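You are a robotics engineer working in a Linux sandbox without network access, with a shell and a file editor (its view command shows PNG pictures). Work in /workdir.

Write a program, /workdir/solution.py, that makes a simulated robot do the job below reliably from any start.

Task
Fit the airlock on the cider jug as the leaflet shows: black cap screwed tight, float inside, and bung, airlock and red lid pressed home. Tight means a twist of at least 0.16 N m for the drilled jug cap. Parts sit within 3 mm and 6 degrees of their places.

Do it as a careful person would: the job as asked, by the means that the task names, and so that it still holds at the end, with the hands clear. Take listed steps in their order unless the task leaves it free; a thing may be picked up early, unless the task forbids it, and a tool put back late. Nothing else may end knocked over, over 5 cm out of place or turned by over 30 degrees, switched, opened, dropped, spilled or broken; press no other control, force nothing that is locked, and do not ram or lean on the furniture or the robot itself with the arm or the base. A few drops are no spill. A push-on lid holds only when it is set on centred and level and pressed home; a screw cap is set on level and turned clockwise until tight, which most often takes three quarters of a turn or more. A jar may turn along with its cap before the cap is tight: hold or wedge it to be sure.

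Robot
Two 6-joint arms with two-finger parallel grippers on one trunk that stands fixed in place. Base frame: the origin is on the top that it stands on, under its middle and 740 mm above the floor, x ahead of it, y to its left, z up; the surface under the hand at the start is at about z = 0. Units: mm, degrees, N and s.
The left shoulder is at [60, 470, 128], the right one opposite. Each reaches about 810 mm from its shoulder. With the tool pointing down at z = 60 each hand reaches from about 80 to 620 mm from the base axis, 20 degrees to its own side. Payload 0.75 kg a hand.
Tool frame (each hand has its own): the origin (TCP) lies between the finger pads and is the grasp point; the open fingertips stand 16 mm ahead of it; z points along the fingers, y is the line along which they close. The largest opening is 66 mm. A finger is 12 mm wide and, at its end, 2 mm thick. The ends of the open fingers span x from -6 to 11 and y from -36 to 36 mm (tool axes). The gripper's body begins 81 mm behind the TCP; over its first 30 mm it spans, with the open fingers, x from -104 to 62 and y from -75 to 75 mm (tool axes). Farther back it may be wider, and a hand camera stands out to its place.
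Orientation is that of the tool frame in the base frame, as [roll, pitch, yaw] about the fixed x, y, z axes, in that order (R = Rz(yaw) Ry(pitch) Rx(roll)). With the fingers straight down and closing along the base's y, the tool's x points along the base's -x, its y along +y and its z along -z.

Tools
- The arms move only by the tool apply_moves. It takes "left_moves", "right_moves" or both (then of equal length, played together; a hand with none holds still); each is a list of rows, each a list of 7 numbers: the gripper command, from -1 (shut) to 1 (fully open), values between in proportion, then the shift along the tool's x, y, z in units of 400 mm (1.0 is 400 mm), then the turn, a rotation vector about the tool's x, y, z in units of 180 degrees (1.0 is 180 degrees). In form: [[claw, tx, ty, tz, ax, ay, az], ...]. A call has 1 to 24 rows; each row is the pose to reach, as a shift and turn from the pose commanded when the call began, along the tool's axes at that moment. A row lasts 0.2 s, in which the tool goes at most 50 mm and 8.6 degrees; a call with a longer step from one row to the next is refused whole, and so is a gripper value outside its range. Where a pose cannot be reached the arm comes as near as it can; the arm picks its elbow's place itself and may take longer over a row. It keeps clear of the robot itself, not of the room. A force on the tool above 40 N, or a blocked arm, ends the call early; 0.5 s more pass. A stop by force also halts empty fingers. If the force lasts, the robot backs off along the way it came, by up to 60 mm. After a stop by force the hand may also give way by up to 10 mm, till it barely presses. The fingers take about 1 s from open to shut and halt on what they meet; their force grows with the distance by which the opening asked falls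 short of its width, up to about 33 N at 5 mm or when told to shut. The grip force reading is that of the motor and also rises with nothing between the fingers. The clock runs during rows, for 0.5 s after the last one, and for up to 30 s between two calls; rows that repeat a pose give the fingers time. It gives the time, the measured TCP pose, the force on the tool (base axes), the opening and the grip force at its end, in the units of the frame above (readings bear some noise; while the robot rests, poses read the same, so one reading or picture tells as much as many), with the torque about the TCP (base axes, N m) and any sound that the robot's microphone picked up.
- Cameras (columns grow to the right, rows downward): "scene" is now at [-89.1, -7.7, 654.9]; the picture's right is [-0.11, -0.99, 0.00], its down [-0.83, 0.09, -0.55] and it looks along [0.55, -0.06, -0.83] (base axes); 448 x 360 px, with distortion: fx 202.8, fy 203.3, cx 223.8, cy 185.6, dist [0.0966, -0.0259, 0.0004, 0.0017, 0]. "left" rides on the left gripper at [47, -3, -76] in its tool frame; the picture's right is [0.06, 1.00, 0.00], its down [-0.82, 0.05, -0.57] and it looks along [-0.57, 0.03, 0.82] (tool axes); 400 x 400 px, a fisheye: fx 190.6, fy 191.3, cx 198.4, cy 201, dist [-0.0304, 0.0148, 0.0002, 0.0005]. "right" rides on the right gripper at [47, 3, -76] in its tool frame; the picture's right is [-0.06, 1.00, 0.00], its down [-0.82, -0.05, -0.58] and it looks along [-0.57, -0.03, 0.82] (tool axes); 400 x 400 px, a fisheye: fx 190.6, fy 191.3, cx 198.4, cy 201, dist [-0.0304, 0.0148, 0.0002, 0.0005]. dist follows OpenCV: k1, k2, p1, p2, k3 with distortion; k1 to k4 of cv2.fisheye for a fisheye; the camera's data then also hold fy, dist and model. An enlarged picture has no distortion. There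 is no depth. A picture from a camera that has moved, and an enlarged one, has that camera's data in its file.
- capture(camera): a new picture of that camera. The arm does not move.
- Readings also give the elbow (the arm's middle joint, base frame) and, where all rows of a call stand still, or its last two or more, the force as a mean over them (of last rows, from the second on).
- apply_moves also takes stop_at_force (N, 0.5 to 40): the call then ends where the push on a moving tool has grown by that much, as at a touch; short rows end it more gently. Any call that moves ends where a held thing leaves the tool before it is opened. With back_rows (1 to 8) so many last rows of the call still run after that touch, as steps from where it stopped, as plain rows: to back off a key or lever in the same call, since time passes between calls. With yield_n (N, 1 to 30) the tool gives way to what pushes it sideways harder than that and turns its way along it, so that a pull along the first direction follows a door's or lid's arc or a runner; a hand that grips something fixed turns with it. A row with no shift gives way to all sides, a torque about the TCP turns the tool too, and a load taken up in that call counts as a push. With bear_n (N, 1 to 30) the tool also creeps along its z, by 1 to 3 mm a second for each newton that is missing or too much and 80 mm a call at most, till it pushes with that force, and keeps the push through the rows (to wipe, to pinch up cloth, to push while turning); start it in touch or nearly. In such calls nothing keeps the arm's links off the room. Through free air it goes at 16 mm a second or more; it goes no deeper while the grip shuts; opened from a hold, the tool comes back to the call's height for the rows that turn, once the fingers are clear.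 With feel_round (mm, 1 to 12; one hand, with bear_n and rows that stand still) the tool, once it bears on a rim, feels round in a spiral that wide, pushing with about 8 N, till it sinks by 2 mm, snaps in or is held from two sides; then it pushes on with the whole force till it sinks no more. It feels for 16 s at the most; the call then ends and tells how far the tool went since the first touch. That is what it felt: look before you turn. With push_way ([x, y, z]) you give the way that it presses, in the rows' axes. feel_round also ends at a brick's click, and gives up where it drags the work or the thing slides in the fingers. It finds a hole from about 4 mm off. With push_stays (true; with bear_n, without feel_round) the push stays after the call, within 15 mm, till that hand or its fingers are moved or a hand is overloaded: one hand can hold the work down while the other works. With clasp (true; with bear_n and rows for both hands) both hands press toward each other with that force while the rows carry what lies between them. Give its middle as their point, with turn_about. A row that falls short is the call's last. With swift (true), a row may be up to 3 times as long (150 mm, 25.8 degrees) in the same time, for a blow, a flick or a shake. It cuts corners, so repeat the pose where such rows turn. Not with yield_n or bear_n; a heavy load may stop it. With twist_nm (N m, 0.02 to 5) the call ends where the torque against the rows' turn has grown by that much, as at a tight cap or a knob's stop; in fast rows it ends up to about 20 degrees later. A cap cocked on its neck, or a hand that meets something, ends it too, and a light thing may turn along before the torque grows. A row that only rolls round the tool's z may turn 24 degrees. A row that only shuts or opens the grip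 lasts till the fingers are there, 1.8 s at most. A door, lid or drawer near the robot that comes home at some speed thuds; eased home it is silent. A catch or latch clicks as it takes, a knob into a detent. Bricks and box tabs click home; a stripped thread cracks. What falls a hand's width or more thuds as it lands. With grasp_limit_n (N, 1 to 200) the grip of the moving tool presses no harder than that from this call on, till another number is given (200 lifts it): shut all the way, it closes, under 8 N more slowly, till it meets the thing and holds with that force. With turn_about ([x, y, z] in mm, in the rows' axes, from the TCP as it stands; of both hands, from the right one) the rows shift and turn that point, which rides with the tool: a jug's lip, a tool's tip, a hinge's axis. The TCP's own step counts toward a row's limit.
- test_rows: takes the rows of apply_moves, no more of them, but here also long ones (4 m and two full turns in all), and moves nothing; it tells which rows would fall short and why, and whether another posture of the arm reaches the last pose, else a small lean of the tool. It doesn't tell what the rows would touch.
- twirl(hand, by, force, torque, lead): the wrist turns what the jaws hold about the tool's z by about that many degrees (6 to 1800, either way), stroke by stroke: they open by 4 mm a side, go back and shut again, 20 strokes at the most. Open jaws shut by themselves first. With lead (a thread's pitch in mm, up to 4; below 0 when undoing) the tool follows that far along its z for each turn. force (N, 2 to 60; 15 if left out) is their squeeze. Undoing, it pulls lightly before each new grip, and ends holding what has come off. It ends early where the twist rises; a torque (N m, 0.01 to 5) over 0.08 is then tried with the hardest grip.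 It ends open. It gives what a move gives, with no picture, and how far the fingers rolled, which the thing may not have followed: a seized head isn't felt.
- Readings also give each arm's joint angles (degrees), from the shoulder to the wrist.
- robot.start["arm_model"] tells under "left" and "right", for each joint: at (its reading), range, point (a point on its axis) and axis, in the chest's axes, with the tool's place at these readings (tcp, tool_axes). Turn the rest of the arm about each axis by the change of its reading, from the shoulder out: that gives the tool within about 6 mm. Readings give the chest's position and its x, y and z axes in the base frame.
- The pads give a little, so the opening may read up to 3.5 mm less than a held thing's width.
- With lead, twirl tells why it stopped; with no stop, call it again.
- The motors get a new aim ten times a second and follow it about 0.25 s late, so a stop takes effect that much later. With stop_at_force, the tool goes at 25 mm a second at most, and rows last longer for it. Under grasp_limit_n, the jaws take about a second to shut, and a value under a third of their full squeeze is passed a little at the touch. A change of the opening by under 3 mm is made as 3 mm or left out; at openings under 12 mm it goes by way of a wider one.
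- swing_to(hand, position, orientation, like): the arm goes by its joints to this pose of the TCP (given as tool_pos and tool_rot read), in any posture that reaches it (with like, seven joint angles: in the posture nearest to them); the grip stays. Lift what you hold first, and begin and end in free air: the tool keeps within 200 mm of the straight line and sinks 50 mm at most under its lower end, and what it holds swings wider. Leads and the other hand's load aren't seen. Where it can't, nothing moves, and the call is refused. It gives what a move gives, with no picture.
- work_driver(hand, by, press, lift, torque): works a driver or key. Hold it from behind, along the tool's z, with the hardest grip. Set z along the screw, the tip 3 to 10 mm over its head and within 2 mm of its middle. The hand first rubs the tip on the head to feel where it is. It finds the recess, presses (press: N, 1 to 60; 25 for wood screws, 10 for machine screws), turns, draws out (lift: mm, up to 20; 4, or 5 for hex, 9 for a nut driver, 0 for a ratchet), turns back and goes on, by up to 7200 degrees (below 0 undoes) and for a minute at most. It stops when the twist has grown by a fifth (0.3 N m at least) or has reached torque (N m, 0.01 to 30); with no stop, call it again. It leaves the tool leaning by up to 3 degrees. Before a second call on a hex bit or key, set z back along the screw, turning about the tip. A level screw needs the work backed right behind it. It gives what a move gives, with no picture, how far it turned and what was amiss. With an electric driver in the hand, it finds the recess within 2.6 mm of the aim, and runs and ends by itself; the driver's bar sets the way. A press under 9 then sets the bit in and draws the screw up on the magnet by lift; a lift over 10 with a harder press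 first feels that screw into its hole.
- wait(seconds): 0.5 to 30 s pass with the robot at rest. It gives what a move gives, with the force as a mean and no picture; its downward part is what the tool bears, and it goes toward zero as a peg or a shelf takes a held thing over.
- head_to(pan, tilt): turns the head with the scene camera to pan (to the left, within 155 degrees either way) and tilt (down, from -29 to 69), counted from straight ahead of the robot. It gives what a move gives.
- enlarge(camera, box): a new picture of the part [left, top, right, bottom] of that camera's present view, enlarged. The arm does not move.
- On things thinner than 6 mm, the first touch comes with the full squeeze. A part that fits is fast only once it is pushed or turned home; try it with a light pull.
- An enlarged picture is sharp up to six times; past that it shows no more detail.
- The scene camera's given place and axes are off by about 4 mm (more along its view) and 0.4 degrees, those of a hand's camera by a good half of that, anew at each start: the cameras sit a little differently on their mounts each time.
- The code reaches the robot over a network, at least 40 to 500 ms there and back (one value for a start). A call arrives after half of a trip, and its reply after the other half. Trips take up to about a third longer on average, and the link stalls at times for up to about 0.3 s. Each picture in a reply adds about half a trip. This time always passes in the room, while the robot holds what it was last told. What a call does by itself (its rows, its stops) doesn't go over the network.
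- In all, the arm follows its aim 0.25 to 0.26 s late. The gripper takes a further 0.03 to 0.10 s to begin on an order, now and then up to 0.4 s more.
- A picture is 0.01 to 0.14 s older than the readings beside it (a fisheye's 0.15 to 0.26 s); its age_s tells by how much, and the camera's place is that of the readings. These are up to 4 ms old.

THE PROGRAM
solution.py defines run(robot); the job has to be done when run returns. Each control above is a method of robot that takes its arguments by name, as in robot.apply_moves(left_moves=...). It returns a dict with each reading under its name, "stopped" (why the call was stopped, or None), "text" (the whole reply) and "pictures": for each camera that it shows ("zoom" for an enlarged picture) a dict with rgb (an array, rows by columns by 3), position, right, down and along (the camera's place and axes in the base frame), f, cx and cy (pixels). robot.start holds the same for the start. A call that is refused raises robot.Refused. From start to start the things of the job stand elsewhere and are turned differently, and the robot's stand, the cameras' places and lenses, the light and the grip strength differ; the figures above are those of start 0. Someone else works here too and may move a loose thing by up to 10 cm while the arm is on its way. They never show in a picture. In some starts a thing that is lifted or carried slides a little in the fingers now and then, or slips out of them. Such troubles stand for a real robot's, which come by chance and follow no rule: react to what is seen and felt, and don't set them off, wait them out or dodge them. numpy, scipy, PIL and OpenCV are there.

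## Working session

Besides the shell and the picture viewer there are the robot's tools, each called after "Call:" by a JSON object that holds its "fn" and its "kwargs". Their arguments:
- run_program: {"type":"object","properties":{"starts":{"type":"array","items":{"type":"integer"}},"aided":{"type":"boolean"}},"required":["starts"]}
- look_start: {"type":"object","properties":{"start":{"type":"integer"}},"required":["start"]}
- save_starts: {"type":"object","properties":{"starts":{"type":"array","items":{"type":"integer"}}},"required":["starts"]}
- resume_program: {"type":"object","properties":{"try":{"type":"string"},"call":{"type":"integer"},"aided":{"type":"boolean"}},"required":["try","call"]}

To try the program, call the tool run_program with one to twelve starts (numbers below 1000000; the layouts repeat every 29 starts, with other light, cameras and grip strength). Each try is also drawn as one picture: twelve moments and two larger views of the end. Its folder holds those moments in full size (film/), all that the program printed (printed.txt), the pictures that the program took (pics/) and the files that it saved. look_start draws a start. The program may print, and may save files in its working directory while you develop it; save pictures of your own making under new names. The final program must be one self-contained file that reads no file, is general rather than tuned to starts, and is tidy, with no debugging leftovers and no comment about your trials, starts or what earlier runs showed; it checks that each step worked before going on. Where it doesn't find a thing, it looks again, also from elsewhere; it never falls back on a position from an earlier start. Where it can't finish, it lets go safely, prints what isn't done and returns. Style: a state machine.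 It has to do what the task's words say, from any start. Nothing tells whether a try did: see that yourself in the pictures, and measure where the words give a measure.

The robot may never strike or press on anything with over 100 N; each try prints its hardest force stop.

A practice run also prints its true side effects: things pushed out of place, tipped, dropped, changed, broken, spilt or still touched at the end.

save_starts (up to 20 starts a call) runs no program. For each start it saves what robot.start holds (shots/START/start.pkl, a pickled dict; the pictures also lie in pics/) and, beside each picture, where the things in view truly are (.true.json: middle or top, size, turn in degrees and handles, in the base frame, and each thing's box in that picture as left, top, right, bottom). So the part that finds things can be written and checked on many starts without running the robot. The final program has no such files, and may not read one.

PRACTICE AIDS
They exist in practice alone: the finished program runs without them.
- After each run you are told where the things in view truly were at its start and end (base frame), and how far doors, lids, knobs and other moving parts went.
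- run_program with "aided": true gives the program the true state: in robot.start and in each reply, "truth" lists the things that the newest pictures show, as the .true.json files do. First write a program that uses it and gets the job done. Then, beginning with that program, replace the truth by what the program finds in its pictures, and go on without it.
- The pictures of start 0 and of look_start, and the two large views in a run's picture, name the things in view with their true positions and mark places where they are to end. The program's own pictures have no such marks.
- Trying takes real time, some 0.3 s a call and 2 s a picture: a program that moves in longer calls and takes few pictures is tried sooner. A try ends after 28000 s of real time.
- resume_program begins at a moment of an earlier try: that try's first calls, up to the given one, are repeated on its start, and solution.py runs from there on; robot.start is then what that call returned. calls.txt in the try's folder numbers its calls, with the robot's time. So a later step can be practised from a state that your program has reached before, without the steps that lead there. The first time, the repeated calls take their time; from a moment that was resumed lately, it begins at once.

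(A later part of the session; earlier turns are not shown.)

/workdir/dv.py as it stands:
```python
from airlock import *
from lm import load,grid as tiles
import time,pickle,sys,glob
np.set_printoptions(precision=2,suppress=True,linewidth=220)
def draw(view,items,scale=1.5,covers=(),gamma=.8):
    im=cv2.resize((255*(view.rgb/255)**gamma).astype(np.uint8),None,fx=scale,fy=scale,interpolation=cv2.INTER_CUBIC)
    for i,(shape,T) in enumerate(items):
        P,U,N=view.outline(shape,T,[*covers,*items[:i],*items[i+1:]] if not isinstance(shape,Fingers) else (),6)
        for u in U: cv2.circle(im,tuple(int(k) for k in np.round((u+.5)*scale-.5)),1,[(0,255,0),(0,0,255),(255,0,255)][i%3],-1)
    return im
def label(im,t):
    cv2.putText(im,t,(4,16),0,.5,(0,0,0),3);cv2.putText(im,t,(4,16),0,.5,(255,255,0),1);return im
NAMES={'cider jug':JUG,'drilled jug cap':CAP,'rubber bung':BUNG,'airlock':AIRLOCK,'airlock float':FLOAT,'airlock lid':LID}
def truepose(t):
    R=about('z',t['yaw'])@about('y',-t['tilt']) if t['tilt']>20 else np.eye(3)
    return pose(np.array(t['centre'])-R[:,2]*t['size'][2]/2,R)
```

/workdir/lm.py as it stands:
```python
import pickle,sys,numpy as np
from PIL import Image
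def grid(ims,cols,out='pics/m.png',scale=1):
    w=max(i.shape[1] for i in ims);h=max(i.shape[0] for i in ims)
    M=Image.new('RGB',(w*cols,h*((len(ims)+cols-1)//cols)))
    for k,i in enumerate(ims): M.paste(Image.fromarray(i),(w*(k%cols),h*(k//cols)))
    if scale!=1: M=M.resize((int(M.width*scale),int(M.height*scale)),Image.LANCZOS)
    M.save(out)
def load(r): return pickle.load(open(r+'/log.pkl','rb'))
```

```bash
cd /workdir; cat src/g_job.py; cat dev.py; cat solution.py
```

```text
# ---------------------------------------------------------------- the job

HOVER = 55.                       # how far over a part the hand first looks at it
SPINS = np.arange(0., 360., 10.)
PRESS = 32.                       # N: seats any push fit, and stays under the arm's overload stop


def tool_rotation(pitch):
    """The fingers lean from straight down toward +x, with the camera on the lower side."""
    return about('y', -pitch) @ np.diag([-1., 1., -1.])


def standing_grip(part, pitch):
    """The tool's pose in the frame of a standing part: its axis runs through the fingers' lower corner."""
    rotation = tool_rotation(pitch)
    corner, tip = rotation @ [8.6, 0, 16], rotation @ [8.6 - 5 * max(0, 1 - pitch / 45), 0, 16]
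    return pose([-tip[0], 0, part.low - corner[2]], rotation)


def lying_grip(part, pitch):
    """The tool's pose in the frame of a lying part: the fingertips reach 9 mm past its axis."""
    rotation = tool_rotation(pitch)
    return pose(part.waist * UP - rotation @ [3, 0, 7], rotation)


def lies(where):
    return abs(where[2, 2]) < .7


def resting(part, centre, axis):
    """The pose of a part that rests with its middle at a place and its axis about as given."""
    if abs(axis[2]) < .7:
        rotation = about('z', np.degrees(np.arctan2(axis[1], axis[0]))) @ about('y', 90)
    else:
        rotation = np.eye(3)
    return pose(centre - rotation[:, 2] * part.shape.middle, rotation)


class Job:
    """The state machine. Each state is a method that gives the name of the next one."""

    def __init__(self, robot):
        self.robot = robot
        self.arms = [Arm(robot, side) for side in ('left', 'right')]
        self.where = {}             # each thing's pose, as last seen
        self.surveyed = {}          # each thing's pose, as the survey found it
        self.clutter = UNSEEN
        self.done = []              # the parts that are fitted
        self.grip = None            # the tool's pose in the frame of the part to be picked
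        self.held = None            # the held part's pose in the tool frame

    @property
    def part(self):
        return PARTS[len(self.done)]

    @property
    def width(self):
        return 2 * self.part.shape.radius

    @property
    def wide(self):
        """The opening with which the fingers go round the part."""
        return min(self.width + 20, WIDEST)

    def seat(self, part):
        return raised(self.where[JUG], part.seat)

    def obstacles(self, without=None):
        cylinders = ROBOT + self.clutter
        for thing, where in self.where.items():
            if thing is not without:
                cylinders = cylinders + cylinders_of(thing, self.seat(thing) if thing in self.done else where)
        return cylinders

    # moving about

    def travel(self, arm, goal):
        load = balls_of(self.part, self.held) if self.held is not None and arm is self.arm else ()
        if not arm.follow(route(arm, goal, self.obstacles(self.part if load else None), load)):
            raise Trouble('the hand was stopped on its way')
        arm.confirm_aim()

    def park(self, arm):
        goal = np.array([np.sign(arm.shoulder[1]) * 30, -35, 95, 0, 105, 0])
        if np.abs(arm.aim - goal).max() > 3:
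            self.travel(arm, goal)

    def hover(self, tool):
        """Bring the working hand to a pose, with the other one out of the way."""
        for arm in self.arms:
            if arm is not self.arm:
                self.park(arm)
        self.travel(self.arm, self.arm.solve(tool) - SAG)

    # seeing with the hand

    def sight(self, thing, shape, guess, reach):
        """Where the working hand sees a thing that should be near a guess."""
        arm = self.arm
        view = arm.look([(shape, guess)], reach)
        covers = [] if self.held is None else [(self.part.shape, arm.tool @ self.held)]
        tilt = .7 + np.sqrt(np.diag(arm.doubt)[3:5].max())
        seen, quality = view.locate(shape, guess, (reach, reach, .7 * reach), tilt, covers)
        if quality < .5:
            raise Trouble(f'the {thing.name} is not where it was')
        return seen

    def sight_part(self, reach):
        part = self.part
        seen = self.sight(part, part.shape, self.where[part], reach)
        seen = self.arm.learn(seen, self.surveyed[part], part.shape.middle)
        self.where[part] = resting(part, put(seen, part.shape.middle * UP)[0], seen[:3, 2])

    def sight_jug(self, reach):
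        """Find the jug by the topmost thing on it."""
        top = [JUG, *[part for part in self.done if part is not FLOAT]][-1]
        shape = NECK if top is JUG else top.shape
        seen = self.sight(top, shape, self.seat(top), reach)
        seen = self.arm.learn(seen, raised(self.surveyed[JUG], top.seat), shape.top)
        self.where[JUG] = pose(put(seen, shape.top * UP)[0] - (top.seat + shape.top) * UP)

    def sight_load(self):
        """Find how the part sits in the fingers."""
        arm, shape = self.arm, self.part.shape
        if abs(arm.gap - self.width + 1.5) > 4:
            self.held = None
            raise Trouble(f'the {self.part.name} is not in the fingers')
        view = arm.look([(shape, arm.tool @ self.held)], 10)
        seen, quality = view.locate(shape, arm.tool @ self.held, (6, 6, 6), 5)
        if quality < .4:
            raise Trouble(f'the {self.part.name} sits badly in the fingers')
        self.held = inv(arm.tool) @ seen

    # planning

    def grips(self, where):
        """The ways to take the part at a pose, each with a cost: (cost, grip, spins)."""
        if lies(where):
            return [(((pitch - 62) / 30) ** 2, lying_grip(self.part, pitch), np.array([0., -10, 10])) for pitch in (55, 62, 70, 80, 90)]
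        return [(((pitch - 40) / 25) ** 2, standing_grip(self.part, pitch), SPINS) for pitch in range(25, 56, 5)]

    def easiest(self, arm, where, grip, spins, rise, without):
        costs = awkwardness(arm, where @ spin(spins) @ grip, rise, self.obstacles(without), self.wide)
        return costs.min(), spin(spins[costs.argmin()]) @ grip

    def fitting(self, arm, grip):
        """The cost of bringing the part home by a grip, and the tool's pose on the seated part."""
        mouth = raised(self.seat(self.part), self.part.entry - min(self.part.entry, 18))
        return self.easiest(arm, mouth, grip, SPINS, 45, self.part)

    def direct_ways(self, where):
        for arm in self.arms:
            for cost, grip, spins in self.grips(where):
                taking, turned = self.easiest(arm, where, grip, spins, HOVER, self.part)
                if np.isfinite(taking):
                    yield cost + taking + self.fitting(arm, grip)[0], arm, turned

    # the states

    def plan(self):
        cost, self.arm, self.grip = min(self.direct_ways(self.where[self.part]), key=lambda way: way[0], default=(np.inf, None, None))
        if not np.isfinite(cost):
            raise Trouble('no way')
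        return 'pick'

    def pick(self):
        arm, part = self.arm, self.part
        arm.opening = WIDEST if arm.mount is None else self.wide
        self.hover(raised(self.where[part] @ self.grip, HOVER))
        if arm.mount is None:
            arm.measure_mount()
        self.sight_part(24)
        arm.opening = self.wide
        arm.steer(raised(self.where[part] @ self.grip, 26))
        self.sight_part(8)
        arm.settle(self.where[part] @ self.grip)
        self.held = inv(arm.tool) @ self.where[part]
        arm.set_opening(0)
        arm.steer(raised(arm.tool, HOVER))
        self.sight_load()
        return 'carry'

    def carry(self):
        arm, part = self.arm, self.part
        cost, grip = self.fitting(arm, upright_grip(self.held))
        self.facing = grip @ self.held
        self.hover(self.over_seat(part.entry + 30))
        self.sight_jug(20)
        return 'set_on'

    def over_seat(self, height):
        """The tool pose that holds the part straight over its seat."""
        return raised(self.seat(self.part), height) @ self.facing @ inv(self.held)

    def height(self):
        """How far the held part is over its seat."""
        return (self.arm.tool @ self.held - self.seat(self.part))[2, 3]

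    def set_on(self):
        arm, part = self.arm, self.part
        self.sight_load()
        arm.settle(self.over_seat(part.entry + 12))
        self.sight_jug(6)
        arm.settle(self.over_seat(part.entry + 4), .5)
        self.sight_jug(4)
        arm.settle(self.over_seat(part.entry + 2), .5)
        if part is FLOAT:
            return part.fixing
        self.lower()
        return part.fixing

    def lower(self):
        """Let the held part down in small steps until something bears it."""
        owed = 0
        while owed < 3.5 and self.height() > -5:
            before = self.height()
            self.arm.steer(self.over_seat(before - 2))
            owed = max(0, owed + 1.7 - (before - self.height()))

    def bear(self, force):
        """Push down with a force until it is reached and the hand sinks no more."""
        for _ in range(12):
            before = self.arm.tool[2, 3]
            self.arm.push(force)
            if abs(self.arm.force[2] - force) < 2 and abs(self.arm.tool[2, 3] - before) < .4:
                break

    def let_go(self, rise=40):
        self.arm.set_opening(self.wide)
        self.held = None
        self.arm.steer(raised(self.arm.tool, rise))


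def upright_grip(held):
    """The tool's pose in the frame of a held part, spun so that the fingers lean toward +x."""
    grip = inv(held)
    return spin(np.degrees(np.arctan2(grip[0, 1], grip[1, 1]))) @ grip


"""development harness: logging, overlays, truth survey, checkpoints"""
import sys,pickle,time,os
import airlock
from dv import *
class Spy:
    def __init__(s,robot,n=0):
        s.r=robot;s.start=robot.start;s.Refused=robot.Refused;s.n=n;s.log=[];s.truth={};s.note(robot.start)
    def note(s,rep):
        for t in rep.get('truth') or []: s.truth[t['name']]=t
        if rep.get('clock') is not None: s.clock=rep['clock']
    def __getattr__(s,name):
        f=getattr(s.r,name)
        def g(**k):
            rep=f(**k);s.n+=1;s.note(rep)
            s.log.append((s.n,name,k,{a:b for a,b in rep.items() if a not in('pictures','text')}))
            if rep.get('stopped'): print(f'   !! call {s.n} stopped:',rep['stopped'])
            if 'sound' in rep.get('text','') or 'heard' in rep.get('text',''): print(f'   !! call {s.n}',[l for l in rep['text'].split('\n') if 'sound' in l or 'heard' in l])
            return rep
        return g
FITS=[];SPY=[None]
def shape_name(shape):
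    for t in [JUG,*PARTS]:
        if t.shape is shape: return t.name
    return 'neck' if shape is NECK else 'other'
_locate=View.locate
def locate(self,shape,guess,reach,tilt,covers=(),**k):
    T,q=_locate(self,shape,guess,reach,tilt,covers,**k)
    d=put(T,shape.middle*UP)[0]-put(guess,shape.middle*UP)[0]
    if SPY[0] is not None:
        print(f'   fit#{len(FITS)} {shape_name(shape)} q={q:.2f} shift',d.round(1),'tilt',np.degrees(T[:3,2]-guess[:3,2]).round(1))
        FITS.append(dict(n=SPY[0].n,pic=self.picture,camera=self.camera,name=shape_name(shape),guess=guess,T=T,q=q,reach=reach,tilt=tilt,covers=[(shape_name(a),b) for a,b in covers]))
    return T,q
View.locate=locate
def save(job):
    pickle.dump(dict(fits=FITS,calls=job.robot.log),open('log.pkl','wb'))
class Pickler(pickle.Pickler):
    def persistent_id(s,o):
        if isinstance(o,Spy): return 'spy'
        if isinstance(o,Thing): return o.name
def checkpoint(job,state):
    with open(f'cp_{job.robot.n:03d}_{state}.pkl','wb') as f: Pickler(f).dump((job.__dict__,state,job.robot.n,job.robot.start,job.robot.truth))
def restore(cls,robot,path):
    spy=Spy(robot);SPY[0]=spy
    class U(pickle.Unpickler):
        def persistent_load(s,i): return spy if i=='spy' else {t.name:t for t in [JUG,*PARTS]}[i]
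    job=cls.__new__(cls);job.__dict__,state,spy.n,spy.start,spy.truth=U(open(path,'rb')).load()
    return job,state
def truth_survey(job):
    for n,t in job.robot.truth.items():
        if n in NAMES and NAMES[n] not in job.done:
            T=truepose(t);th=NAMES[n];job.where[th]=job.surveyed[th]=resting(th,put(T,th.shape.middle*UP)[0],T[:3,2])
    job.clutter=[]
    for n,t in job.robot.truth.items():
        c=np.array(t['centre'])
        if n=='airlock block': job.clutter.append((c[0],c[1],48,26))
        if n=='scrumpy bottle': job.clutter.append((c[0],c[1],40,250))
        if n=='leaflet':
            R=about('z',t['yaw'])
            for a in np.arange(-180,181,45): job.clutter+=[(*(c+R@[a,-56,0])[:2],42,110),(*(c+R@[a,0,0])[:2],50,265)]
import sys; sys.path.insert(0,'/workdir')
from dev import *
class X(Job):
    def say(s,tag):
        a=s.arm;print(f'{tag:10s} c{s.robot.n} t{s.robot.clock:.0f}','gap',a.gap,'F',a.force,'T',a.torque,'q',a.joints.round(0),'lag',(a.aim-a.joints).round(1),*(('off',(a.tool@s.held-s.seat(s.part))[:3,3].round(1)) if s.held is not None else ()))
    def scene(s,tag):
        s.robot.capture(camera='scene');print('   truth',tag,[(t['centre'],t['yaw'],t['tilt']) for n,t in s.robot.truth.items() if n in('cider jug','drilled jug cap')])
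    def stroke(s):
        arm=s.arm;centre=pose(s.where[JUG][:3,3]);start=inv(centre)@arm.tool
        for k in range(24):
            tools=centre@spin(-(15*k+np.array([0,5,10,15.])))@raised(start,arm.tool[2,3]-centre[2,3]-start[2,3])
            Q=arm.solve(tools)
            if not np.isfinite(strain(Q)).all() or strain(Q).max()>1.2: break
            way=np.clip((Q[-1]-Q[0])/.5,-1,1)
            arm.play(Q[1:]-SAG+way*PLAY-arm.giving(6*UP));s.say(f'turn {15*k+15}')
        s.scene('after stroke');s.bear(0);s.say('unload');s.let_go()
    def screw(s):
        arm=s.arm;s.say('contact');s.scene('on');s.bear(8);s.say('bear');s.stroke()
        for i in range(4):
            best=None
            for pitch in (0,10,20,30,40,50):
                g=standing_grip(CAP,pitch);c=awkwardness(arm,s.seat(CAP)@spin(SPINS)@g,35,s.obstacles(CAP),s.wide)
                for k in range(36):
                    n=0
                    while n<30 and c[(k-n)%36]<2.2: n+=1
                    if best is None or n>best[0]: best=n,pitch,spin(SPINS[k])@g
            print('regrip',best[:2]);g=best[2];arm.opening=s.wide
            s.hover(raised(s.seat(CAP)@g,35));s.done.append(CAP);s.sight_jug(12);print('   jug z',s.where[JUG][2,3],'err',arm.errors);s.done.pop()
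            arm.settle(s.seat(CAP)@g);s.held=inv(arm.tool)@s.seat(CAP);arm.set_opening(0);s.say('grip');s.stroke()
def run(robot):
    job=X(Spy(robot));SPY[0]=job.robot;truth_survey(job)
    try:
        for a in job.arms: job.park(a)
        state='plan'
        while state:
            checkpoint(job,state);job.say('> '+state);state=getattr(job,state)()
            print('   errors',job.arm.errors,'mount',None if job.arm.mount is None else (job.arm.mount-job.arm.given_mount)[:3,3])
    finally: save(job)
```

```bash
cd /workdir; cat dv.py fits.py t2.py summ.py; cat shots/8/pics/000_scene.true.json | head -c 2500; ls runs
```

```text
from airlock import *
from lm import load,grid as tiles
import time,pickle,sys,glob
np.set_printoptions(precision=2,suppress=True,linewidth=220)
def draw(view,items,scale=1.5,covers=(),gamma=.8):
    im=cv2.resize((255*(view.rgb/255)**gamma).astype(np.uint8),None,fx=scale,fy=scale,interpolation=cv2.INTER_CUBIC)
    for i,(shape,T) in enumerate(items):
        P,U,N=view.outline(shape,T,[*covers,*items[:i],*items[i+1:]] if not isinstance(shape,Fingers) else (),6)
        for u in U: cv2.circle(im,tuple(int(k) for k in np.round((u+.5)*scale-.5)),1,[(0,255,0),(0,0,255),(255,0,255)][i%3],-1)
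    return im
def label(im,t):
    cv2.putText(im,t,(4,16),0,.5,(0,0,0),3);cv2.putText(im,t,(4,16),0,.5,(255,255,0),1);return im
NAMES={'cider jug':JUG,'drilled jug cap':CAP,'rubber bung':BUNG,'airlock':AIRLOCK,'airlock float':FLOAT,'airlock lid':LID}
def truepose(t):
    R=about('z',t['yaw'])@about('y',-t['tilt']) if t['tilt']>20 else np.eye(3)
    return pose(np.array(t['centre'])-R[:,2]*t['size'][2]/2,R)
from dv import *
SH={t.name:t.shape for t in [JUG,*PARTS]};SH['neck']=NECK
def show(run,idx=None,cols=5,scale=.95,out='pics/m.png'):
    F=load(run)['fits'];ims=[]
    for i in (idx if idx is not None else range(len(F))):
        f=F[i];v=View(f['pic'],f['camera'])
        ims.append(label(draw(v,[(SH[f['name']],f['T'])] if f['name'] in SH else [],scale,[(SH[a],b) for a,b in f['covers']]),f"#{i} c{f['n']} {f['name']} {f['q']:.2f}"))
    tiles(ims,cols,out)
if __name__=='__main__':
    show(sys.argv[1],eval(sys.argv[2]) if len(sys.argv)>2 else None,*[eval(a) for a in sys.argv[3:]])
from dev import *
class R:
    Refused=Exception
for s in range(29):
    r=R();r.start=pickle.load(open(f'shots/{s}/start.pkl','rb'))
    import json;r.start['truth']=json.load(open(f'shots/{s}/pics/000_scene.true.json'))['things']
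    job=Job(Spy(r));truth_survey(job);out=[];t=time.time()
    for p in PARTS:
        c,a,g=min(job.direct_ways(job.where[p]),key=lambda w:w[0],default=(np.inf,None,None))
        out.append(f'{a.side[0]} {c:4.1f} p{np.degrees(np.arccos(-g[2,2])):.0f}' if np.isfinite(c) else '----------');job.done.append(p)
    print(s,' | '.join(out),round(time.time()-t,1))
import json,pickle,glob
for s in range(29):
    th={}
    for c in ['scene','left','right']:
        for t in json.load(open(f'shots/{s}/pics/000_{c}.true.json'))['things']:
            th.setdefault(t['name'],t)
    d=pickle.load(open(f'shots/{s}/start.pkl','rb'))
    print('==',s,d['left_tool_pos'],d['right_tool_pos'],d['head pan, tilt'],d['pictures']['scene']['position'], d['chest position'])
    for n in sorted(th):
        t=th[n]; print('   ',n,t['centre'],t['size'],t['yaw'],t['tilt'],t['foot_top_z'], {k:v for k,v in t.items() if k not in('name','centre','size','yaw','tilt','foot_top_z','box')} or '')
{"time_s": 0.0, "things": [{"name": "cider jug", "centre": [356.0, -164.0, 116.0], "size": [126.0, 126.0, 232.0], "yaw": 41.0, "tilt": 0, "foot_top_z": [0.0, 232.0], "box": [246, 128, 287, 188]}, {"name": "airlock float", "centre": [127.0, -96.0, 18.0], "size": [24.0, 24.0, 36.0], "yaw": 36.0, "tilt": 0, "foot_top_z": [0.0, 36.0], "box": [247, 224, 256, 235]}, {"name": "drilled jug cap", "centre": [262.0, 139.0, 8.0], "size": [42.0, 42.0, 16.0], "yaw": -102.0, "tilt": 0, "foot_top_z": [0.0, 16.0], "box": [178, 191, 191, 203]}, {"name": "rubber bung", "centre": [84.0, 175.0, 13.0], "size": [27.0, 27.0, 26.0], "yaw": 103.0, "tilt": 0, "foot_top_z": [0.0, 26.0], "box": [162, 240, 173, 251]}, {"name": "airlock", "centre": [168.0, 50.0, 18.0], "size": [36.0, 36.0, 96.0], "yaw": -134.0, "tilt": 90, "foot_top_z": [0.0,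 36.0], "box": [194, 206, 218, 229]}, {"name": "airlock lid", "centre": [90.0, -228.0, 7.0], "size": [42.0, 42.0, 13.0], "yaw": -49.0, "tilt": 0, "foot_top_z": [0.0, 13.0], "box": [285, 234, 299, 248]}, {"name": "airlock block", "centre": [200.0, -70.0, 13.0], "size": [70.0, 70.0, 26.0], "yaw": -90.0, "tilt": 0, "foot_top_z": [0.0, 26.0], "box": [231, 200, 252, 221]}]}002_start1
004_start5
005_start5
006_start5
007_start1
008_start0
008_start1
008_start18
008_start5
008_start7
008_start8
009_start1
009_start25
010_start0
010_start7
011_start8
```

```bash
cd /workdir; python3 - <<'E'
import json,glob
for s in range(29):
    T={}
    for f in glob.glob(f'shots/{s}/pics/*.true.json'):
        d=json.load(open(f))
        d=d if isinstance(d,list) else d.get('things',d)
        for t in d: T[t['name']]=t
    print(s,' | '.join(f"{n[:9]} {t['centre'][0]:.0f},{t['centre'][1]:.0f}"+(f" y{t['yaw']:.0f}" if n in('cider jug','leaflet') or 'three' in n or n=='airlock' else '') for n,t in sorted(T.items())))
E
```

```text
0 airlock 158,-282 y76 | airlock b 200,-120 | airlock f 357,-224 | airlock l 167,106 | cider jug 387,188 y100 | drilled j 92,63 | leaflet 591,428 y-91 | rubber bu 268,137
1 airlock 243,-36 y-72 | airlock b 200,-220 | airlock f 349,-230 | airlock l 293,-358 | cider jug 323,226 y-66 | drilled j 332,-29 | leaflet 554,332 y-83 | rubber bu 129,-106 | scrumpy b 620,-650
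2 airlock 391,-50 y152 | airlock b 250,-170 | airlock f 383,-295 | airlock l 344,-128 | cider jug 227,29 y-30 | drilled j 313,171 | leaflet 583,254 y-88 | rubber bu 242,161
3 airlock 142,-1 y180 | airlock f 198,63 | airlock l 415,-277 | cider jug 460,28 y-165 | drilled j 272,374 | leaflet 603,442 y-98 | rubber bu 160,127 | scrumpy b 670,-550
4 airlock 249,6 y-149 | airlock b 250,-170 | airlock f 219,-400 | airlock l 344,-305 | cider jug 441,-160 y-167 | drilled j 433,55 | rubber bu 182,294
5 airlock 334,-287 y87 | airlock b 250,-270 | airlock f 386,-265 | airlock l 457,-298 | cider jug 330,-114 y-161 | drilled j 301,79 | leaflet 647,232 y-91 | rubber bu 447,92
6 airlock 92,-250 y-145 | airlock b 250,-120 | airlock f 163,33 | airlock l 357,-51 | cider jug 359,108 y-147 | drilled j 271,317 | leaflet 607,446 y-100 | rubber bu 336,401 | scrumpy b 670,-550
7 airlock 146,138 y-121 | airlock f 240,97 | airlock l 144,7 | cider jug 363,101 y-25 | drilled j 186,290 | leaflet 549,419 y-88 | rubber bu 106,289 | scrumpy b 670,-500
8 airlock 168,50 y-134 | airlock b 200,-70 | airlock f 127,-96 | airlock l 90,-228 | cider jug 356,-164 y41 | drilled j 262,139 | rubber bu 84,175
9 airlock 185,-335 y-117 | airlock b 200,-170 | airlock f 257,-94 | airlock l 78,-69 | cider jug 296,18 y78 | drilled j 273,351 | leaflet 567,221 y-79 | rubber bu 303,128
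10 airlock 492,-299 y58 | airlock b 250,-270 | airlock f 105,-284 | airlock l 309,-138 | cider jug 319,154 y67 | drilled j 125,127 | leaflet 582,69 y-83 | rubber bu 107,-43
11 airlock 159,8 y37 | airlock b 250,-220 | airlock f 318,-68 | airlock l 277,-328 | cider jug 430,54 y-19 | drilled j 199,-136 | leaflet 630,199 y-90 | rubber bu 60,140
12 airlock 335,85 y15 | airlock b 250,-170 | airlock f 141,-211 | airlock l 264,-14 | cider jug 425,-59 y136 | drilled j 197,253 | leaflet 613,340 y-105 | rubber bu 105,-9
13 airlock 225,69 y-58 | airlock b 200,-170 | airlock f 194,-53 | airlock l 289,-105 | cider jug 374,158 y145 | drilled j 148,185 | leaflet 610,319 y-90 | rubber bu 241,210 | scrumpy b 620,-600
14 airlock 408,-47 y67 | airlock b 250,-220 | airlock f 234,-110 | airlock l 415,-169 | cider jug 369,113 y3 | drilled j 264,-45 | leaflet 605,146 y-85 | rubber bu 265,218
15 airlock 271,-46 y-3 | airlock f 246,-280 | airlock l 517,-68 | cider jug 247,96 y-18 | drilled j 88,212 | leaflet 540,263 y-95 | rubber bu 355,268 | scrumpy b 670,-550
16 airlock 68,144 y4 | airlock f 232,-262 | airlock l 202,-11 | cider jug 321,67 y168 | drilled j 138,290 | leaflet 482,425 y-78 | rubber bu 292,326 | scrumpy b 590,-450
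17 airlock 309,-172 y78 | airlock b 250,-20 | airlock f 227,-181 | airlock l 390,-149 | cider jug 369,131 y117 | drilled j 181,173 | rubber bu 352,408
18 airlock 219,-382 y-135 | airlock b 200,-220 | airlock f 227,43 | airlock l 159,-98 | cider jug 339,-64 y-104 | drilled j 116,5 | leaflet 507,390 y-92 | rubber bu 152,143
19 airlock 91,-137 y-133 | airlock b 250,-220 | airlock f 186,-153 | airlock l 345,-231 | cider jug 325,-22 y15 | drilled j 149,95 | leaflet 556,165 y-89 | rubber bu 330,281
20 airlock 105,61 y82 | airlock b 200,-170 | airlock f 184,-352 | airlock l 50,-103 | cider jug 261,58 y6 | drilled j 70,214 | leaflet 548,186 y-83 | rubber bu 282,196 | scrumpy b 620,-600
21 airlock 277,-109 y-99 | airlock b 250,-220 | airlock f 355,-54 | airlock l 348,-181 | cider jug 386,78 y16 | drilled j 192,76 | leaflet 630,162 y-93 | rubber bu 193,220
22 airlock 163,26 y35 | airlock f 315,-172 | airlock l 93,-103 | cider jug 333,111 y-84 | drilled j 68,182 | leaflet 568,376 y-85 | rubber bu 415,236 | scrumpy b 640,-450
23 airlock 399,101 y97 | airlock b 250,-220 | airlock f 397,-134 | airlock l 217,61 | cider jug 377,-375 y-166 | drilled j 151,149 | leaflet 647,274 y-86 | rubber bu 340,-49
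24 airlock 357,-227 y111 | airlock b 150,-220 | airlock f 305,-136 | airlock l 270,-282 | cider jug 190,18 y64 | drilled j 327,152 | leaflet 531,223 y-82 | rubber bu 100,225
25 airlock 277,-355 y-80 | airlock f 47,-95 | airlock l 114,-299 | cider jug 246,326 y127 | drilled j 200,142 | leaflet 557,361 y-91 | rubber bu 321,36 | scrumpy b 570,-600
26 airlock 375,-145 y87 | airlock b 200,-270 | airlock f 317,-51 | airlock l 364,-275 | cider jug 169,-128 y-175 | drilled j 221,112 | leaflet 572,115 y-80 | rubber bu 301,-103
27 airlock 475,-230 y77 | airlock b 250,-220 | airlock f 261,-304 | airlock l 56,-134 | cider jug 332,-14 y-162 | drilled j 399,133 | leaflet 591,222 y-102 | rubber bu 122,49
28 airlock 317,-299 y65 | airlock b 150,-220 | airlock f -4,-252 | airlock l 284,-194 | cider jug 261,-6 y84 | drilled j 148,-64 | leaflet 461,305 y-95 | rubber bu 289,122
```

```bash
cd /workdir; ls runs/011_start8 runs/011_start8/pics | head -80; cat lm.py; cat runs/011_start8/printed.txt | head -60
```

```text
runs/011_start8:
calls.txt
cp_004_pick.pkl
cp_004_plan.pkl
cp_017_carry.pkl
cp_019_set_on.pkl
cp_040_screw.pkl
film
film.png
log.pkl
pics
printed.txt
solution.py

runs/011_start8/pics:
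000_left.json
000_left.png
000_right.json
000_right.png
000_scene.json
000_scene.png
009_zoom.json
009_zoom.png
010_zoom.json
010_zoom.png
012_zoom.json
012_zoom.png
021_zoom.json
021_zoom.png
024_zoom.json
024_zoom.png
025_zoom.json
025_zoom.png
031_zoom.json
031_zoom.png
037_zoom.json
037_zoom.png
050_scene.json
050_scene.png
062_scene.json
062_scene.png
071_zoom.json
071_zoom.png
102_scene.json
102_scene.png
109_zoom.json
109_zoom.png
138_scene.json
138_scene.png
145_zoom.json
145_zoom.png
172_scene.json
172_scene.png
179_zoom.json
179_zoom.png
206_scene.json
206_scene.png
import pickle,sys,numpy as np
from PIL import Image
def grid(ims,cols,out='pics/m.png',scale=1):
    w=max(i.shape[1] for i in ims);h=max(i.shape[0] for i in ims)
    M=Image.new('RGB',(w*cols,h*((len(ims)+cols-1)//cols)))
    for k,i in enumerate(ims): M.paste(Image.fromarray(i),(w*(k%cols),h*(k//cols)))
    if scale!=1: M=M.resize((int(M.width*scale),int(M.height*scale)),Image.LANCZOS)
    M.save(out)
def load(r): return pickle.load(open(r+'/log.pkl','rb'))
> plan     c4 t10 gap 66.0 F [2.4 1.8 5.1] T [-0.12  0.05 -0.01] q [ 30. -34.  95.   0. 105.  -0.] lag [ 0.3 -0.5  0.1 -0.3 -0.5  0.3]
   errors [0. 0. 0. 0. 0. 0. 0. 0. 0.] mount None
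> pick     c4 t10 gap 66.0 F [3.7 0.8 4.3] T [-0.01  0.12 -0.12] q [-29. -34.  95.  -0. 105.   0.] lag [-0.6 -0.5  0.1  0.4 -0.5 -0.2]
   fit#0 black cap q=0.92 shift [  9.3 -11.6  -5.2] tilt [-1.   3.1 -0.1]
   fit#1 black cap q=0.94 shift [-0.3  0.9  0.1] tilt [-0.2  0.9 -0. ]
   fit#2 black cap q=0.92 shift [ 1.2  0.5 -0.7] tilt [ 0.   0.7 -0. ]
   errors [ 0.45 -0.2  -0.02  1.25 -2.16  1.05 -0.3  -0.55 -0.2 ] mount [-0.2  -0.56  0.73]
> carry    c17 t29 gap 40.7 F [ 1.   0.6 -5.2] T [ 0.1  -0.07 -0.03] q [ 74.  40.  66. -14.  44.  21.] lag [ 0.1 -1.9 -1.3  0.3 -0.  -0.6] off [ -93.3  302.3 -166.4]
   fit#3 neck q=0.82 shift [ 1.9  3.8 -1.3] tilt [ 0.2  0.6 -0. ]
   errors [ 0.33 -0.27 -0.06  1.47 -2.14  0.86 -0.94 -1.18 -0.39] mount [-0.2  -0.56  0.73]
> set_on   c19 t33 gap 40.7 F [5.2 5.6 3.1] T [ 0.02 -0.11 -0.07] q [ 40.  -9.  97.  12.  61. -24.] lag [-0.2 -0.6 -0.6  0.5 -0.2 -0.5] off [-2.9 -4.4 45.3]
   fit#4 black cap q=0.93 shift [ 0. -0.  0.] tilt [-0.1 -0.1 -0. ]
   fit#5 neck q=0.67 shift [1.2 0.5 0.9] tilt [-0.4 -0.1 -0. ]
   fit#6 neck q=0.72 shift [ 0.1  0.8 -0.5] tilt [ 0.  -0.3 -0. ]
   errors [ 0.29 -0.39 -0.01  1.29 -1.93  1.19 -1.63 -1.51 -0.56] mount [-0.2  -0.56  0.73]
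> screw    c40 t57 gap 40.1 F [-4.8 -3.7 11.2] T [-0.41  0.1  -0.11] q [ 40.  -8. 103.  13.  55. -26.] lag [-0.   0.6  0.1  0.2 -0.7 -0.1] off [ 0.  -0.7  8.9]
contact    c40 t57 gap 40.1 F [-4.8 -3.7 11.2] T [-0.41  0.1  -0.11] q [ 40.  -8. 103.  13.  55. -26.] lag [-0.   0.6  0.1  0.2 -0.7 -0.1] off [ 0.  -0.7  8.9]
   truth on [([357.0, -163.0, 116.0], 41.0, 0), ([357.0, -163.0, 235.0], -105.0, 0)]
bear       c42 t58 gap 40.1 F [-3.8 -2.9  8.7] T [-0.31 -0.14 -0.06] q [ 40.  -8. 103.  13.  55. -27.] lag [ 0.   0.2 -0.   0.2 -0.7  0.3] off [ 0.1 -0.7  8.9]
turn 15    c43 t60 gap 40.1 F [7.1 5.7 3.4] T [-0.04 -0.05  0.12] q [ 46.  -9. 104.  -2.  52.  -1.] lag [ 0.3 -0.6 -0.  -0.3  0.4  0.5] off [ 0.  -1.7  8.3]
turn 30    c44 t61 gap 40.1 F [-2.1 -5.4  3.5] T [0.06 0.06 0.13] q [ 51.  -8. 103. -17.  55.  26.] lag [ 0.3  0.3 -0.5 -0.1  0.3  0.7] off [ 0.2 -2.   7.9]
turn 45    c45 t62 gap 40.1 F [-3.5 -5.6  3.1] T [-0.01 -0.09  0.13] q [ 56.  -5. 100. -27.  62.  48.] lag [ 0.4  0.3 -0.6  0.2  0.4  0.5] off [ 0.7 -2.4  7.9]
turn 60    c46 t64 gap 40.1 F [-2.6 -7.1  3.2] T [ 0.   -0.17  0.19] q [ 60.  -0.  94. -33.  72.  65.] lag [ 0.4  0.1 -0.2  0.1 -0.2  0.5] off [ 0.3 -2.1  8. ]
turn 75    c47 t65 gap 40.1 F [-2.  -6.6  4.7] T [-0.29  0.06  0.15] q [ 62.   5.  88. -36.  82.  79.] lag [ 0.4  0.2 -0.5  0.4  0.   0.7] off [ 0.2 -1.8  8.1]
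turn 90    c48 t66 gap 40.1 F [-2.9 -7.9  4.1] T [-0.27  0.24  0.18] q [ 62.  11.  79. -37.  93.  90.] lag [ 0.2  0.3 -0.7  0.7  0.   0.7] off [-0.1 -1.4  8.4]
turn 105   c49 t68 gap 40.1 F [-4.1 -7.8  3.8] T [-0.2   0.03  0.18] q [ 61.  18.  70. -36. 104. 101.] lag [-0.2  0.1 -0.4  0.9 -0.3  0.6] off [-0.1 -0.7  8.4]
turn 120   c50 t69 gap 40.1 F [-4.2 -8.   4.7] T [-0.35  0.1   0.19] q [ 60.  25.  59. -34. 114. 110.] lag [-0.2  0.2 -0.6  0.7 -0.1  0.9] off [-0.2 -0.1  8.7]
   truth after stroke [([356.0, -163.0, 116.0], 41.0, 0), ([356.0, -163.0, 234.0], 136.0, 0)]
unload     c53 t72 gap 40.1 F [ 1.8  1.  -0.3] T [-0.25  0.49  0.17] q [ 60.  25.  59. -34. 114. 110.] lag [-0.2 -0.9 -0.9 -0.3  0.3  0.6] off [-0.1 -0.1  8.6]
regrip (30, 0)
   fit#7 black cap q=0.91 shift [-0.1 -1.1  9.7] tilt [ 0.4  0.1 -0. ]
   jug z 8.9957764484966 err [ 0.29 -0.39 -0.01  1.22 -1.95  1.3  -1.95 -1.71 -0.81]
grip       c63 t90 gap 41.4 F [-3.1 -1.6 -0.1] T [-0.33 -0.14 -0.11] q [  46.   15.   67.   -1.  100. -125.] lag [-0.3 -0.5 -0.6 -0.  -0.  -0.3] off [0.4 0.5 0.2]
turn 15    c64 t92 gap 41.4 F [-4.9 -4.7  0.7] T [-0.18 -0.09  0.11] q [  46.   15.   67.   -1.  100. -110.] lag [ 0.  -0.1 -0.5  0.  -0.1  0.1] off [ 0.6  0.4 -0.1]
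turn 30    c65 t93 gap 41.4 F [-5.9 -6.8 -0.3] T [-0.11 -0.06  0.16] q [ 46.  15.  67.  -1. 100. -95.] lag [ 0.  -0.  -0.5 -0.  -0.1  0.4] off [ 0.6  0.3 -0.1]
turn 45    c66 t94 gap 41.4 F [-5.8 -5.9  0.2] T [-0.02  0.02  0.12] q [ 46.  15.  67.  -1. 101. -80.] lag [-0.  -0.  -0.5 -0.  -0.1  0.2] off [ 0.3  0.2 -0.3]
turn 60    c67 t96 gap 41.4 F [-6.8 -6.3 -0.6] T [-0.02 -0.03  0.12] q [ 46.  15.  66.  -1. 100. -65.] lag [-0.  -0.1 -0.5 -0.1 -0.   0.6] off [ 0.5  0.4 -0.5]
turn 75    c68 t97 gap 41.4 F [-7.2 -6.7  0.2] T [ 0.16 -0.33  0.14] q [ 46.  16.  66.  -1. 101. -50.] lag [-0.  -0.2 -0.2 -0.  -0.4  0.3] off [ 0.4 -0.3 -0.6]
turn 90    c69 t99 gap 41.4 F [-3.9 -4.1  1.3] T [-0.05  0.05  0.14] q [ 46.  16.  66.  -1. 101. -35.] lag [-0.2 -0.2 -0.3  0.1 -0.2  0.3] off [ 0.4  0.1 -0.8]
turn 105   c70 t100 gap 41.4 F [-0.9 -1.5  2.8] T [-0.19  0.06  0.15] q [ 46.  16.  66.  -1. 101. -20.] lag [-0.1 -0.2 -0.3  0.1 -0.2  0.3] off [ 0.2 -0.2 -0.8]
turn 120   c71 t102 gap 41.4 F [-1.9 -0.7  4.1] T [-0.23 -0.01  0.16] q [ 46.  16.  66.  -1. 101.  -6.] lag [-0.2 -0.2 -0.3  0.1 -0.1  0.5] off [-0.2  0.1 -1.1]
turn 135   c72 t103 gap 41.4 F [-2.6 -3.1 -0.1] T [-0.22 -0.14  0.13] q [ 46.  16.  66.  -2. 101.  10.] lag [-0.3 -0.4 -0.1  0.2 -0.1  0.3] off [-0.1  0.3 -1.3]
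turn 150   c73 t104 gap 41.4 F [1.7 1.  5.6] T [-0.27 -0.06  0.12] q [ 46.  16.  66.  -2. 101.  24.] lag [-0.3 -0.5  0.1  0.3 -0.2  0.5] off [-0.1  0.2 -1.4]
turn 165   c74 t106 gap 41.4 F [ 5.9  5.7 10.8] T [-0.5   0.12  0.14] q [ 46.  16.  66.  -2. 101.  39.] lag [-0.3 -0.5  0.   0.3 -0.2  0.3] off [-0.5  0.1 -1.8]
turn 180   c75 t107 gap 41.4 F [4.  3.7 9.1] T [-0.19 -0.07  0.09] q [ 45.  16.  66.  -2. 101.  54.] lag [-0.2 -0.7  0.3  0.3 -0.4  0.4] off [-0.2  0.3 -2. ]
turn 195   c76 t108 gap 41.4 F [3.2 3.  8.3] T [-0.04 -0.08  0.12] q [ 45.  15.  67.  -2. 101.  69.] lag [-0.2 -0.7  0.2  0.2 -0.3  0.3] off [-0.4  0.4 -2.3]
turn 210   c77 t110 gap 41.2 F [5.2 4.3 9.4] T [ 0.05 -0.18  0.12] q [ 45.  15.  67.  -2. 101.  84.] lag [-0.2 -0.9  0.5  0.3 -0.6  0.3] off [-0.4  0.5 -2.7]
turn 225   c78 t111 gap 41.2 F [4.8 4.4 9.2] T [-0.13 -0.08  0.12] q [ 45.  15.  67.  -1. 100.  99.] lag [-0.1 -0.7  0.4  0.1 -0.5  0.7] off [-0.5  0.5 -2.5]
turn 240   c79 t113 gap 41.2 F [3.1 2.5 6.8] T [-0.07  0.04  0.11] q [ 45.  15.  67.  -1. 100. 114.] lag [-0.1 -0.7  0.3  0.1 -0.4  0.1] off [-0.5  0.6 -2.9]
turn 255   c80 t114 gap 41.2 F [4.4 3.3 8.1] T [-0.01 -0.03  0.14] q [ 45.  15.  68.  -1. 100. 129.] lag [-0.  -0.6  0.2  0.  -0.3  0.4] off [-0.4  1.  -3. ]
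turn 270   c81 t115 gap 41.2 F [2.3 1.8 6.5] T [-0.06 -0.12  0.14] q [ 45.  15.  68.  -1. 100. 144.] lag [ 0.1 -0.6  0.1 -0.  -0.3  0.3] off [-0.1  0.9 -3.4]
turn 285   c82 t117 gap 41.2 F [1.9 1.3 5.7] T [-0.18 -0.29  0.12] q [ 45.  14.  68.  -1. 100. 159.] lag [ 0.  -0.6  0.2  0.1 -0.4  0.3] off [ 0.   0.8 -3.3]
   truth after stroke [([356.0, -163.0, 116.0], 41.0, 0), ([356.0, -163.0, 231.0], -152.0, 0)]
unload     c84 t118 gap 41.2 F [1.  0.4 0.1] T [-0.1 -0.1  0.1] q [ 45.  14.  68.  -1. 100. 160.] lag [ 0.  -1.  -0.1  0.  -0.4  0. ] off [ 0.   0.9 -3.3]
regrip (30, 0)
   fit#8 black cap q=0.82 shift [-0.4 -0.3 -2.8] tilt [ 0.3 -0.4 -0. ]
   jug z 4.513916133525015 err [ 0.3  -0.22  0.03  1.17 -2.06  1.36 -2.44 -2.09 -1.1 ]
grip       c94 t138 gap 41.0 F [-3.2 -3.6  0.6] T [ 0.08 -0.06  0.14] q [  46.   14.   68.   -1.   99. -125.] lag [-0.3 -0.6 -0.6  0.1 -0.1  0.3] off [ 0.2 -0.2 -0. ]
turn 15    c95 t139 gap 41.0 F [-4.4 -5.2  0.4] T [-0.2  -0.08  0.13] q [  46.   14.   68.   -1.   99. -111.] lag [ 0.1  0.1 -0.6 -0.2  0.   0.5] off [-0.3 -0.  -0.1]
turn 30    c96 t141 gap 41.0 F [-3.9 -4.5  1.3] T [-0.11 -0.02  0.09] q [ 46.  15.  68.  -1. 100. -96.] lag [-0.  -0.  -0.5 -0.  -0.1  0.4] off [-0.1  0.1 -0.2]
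```

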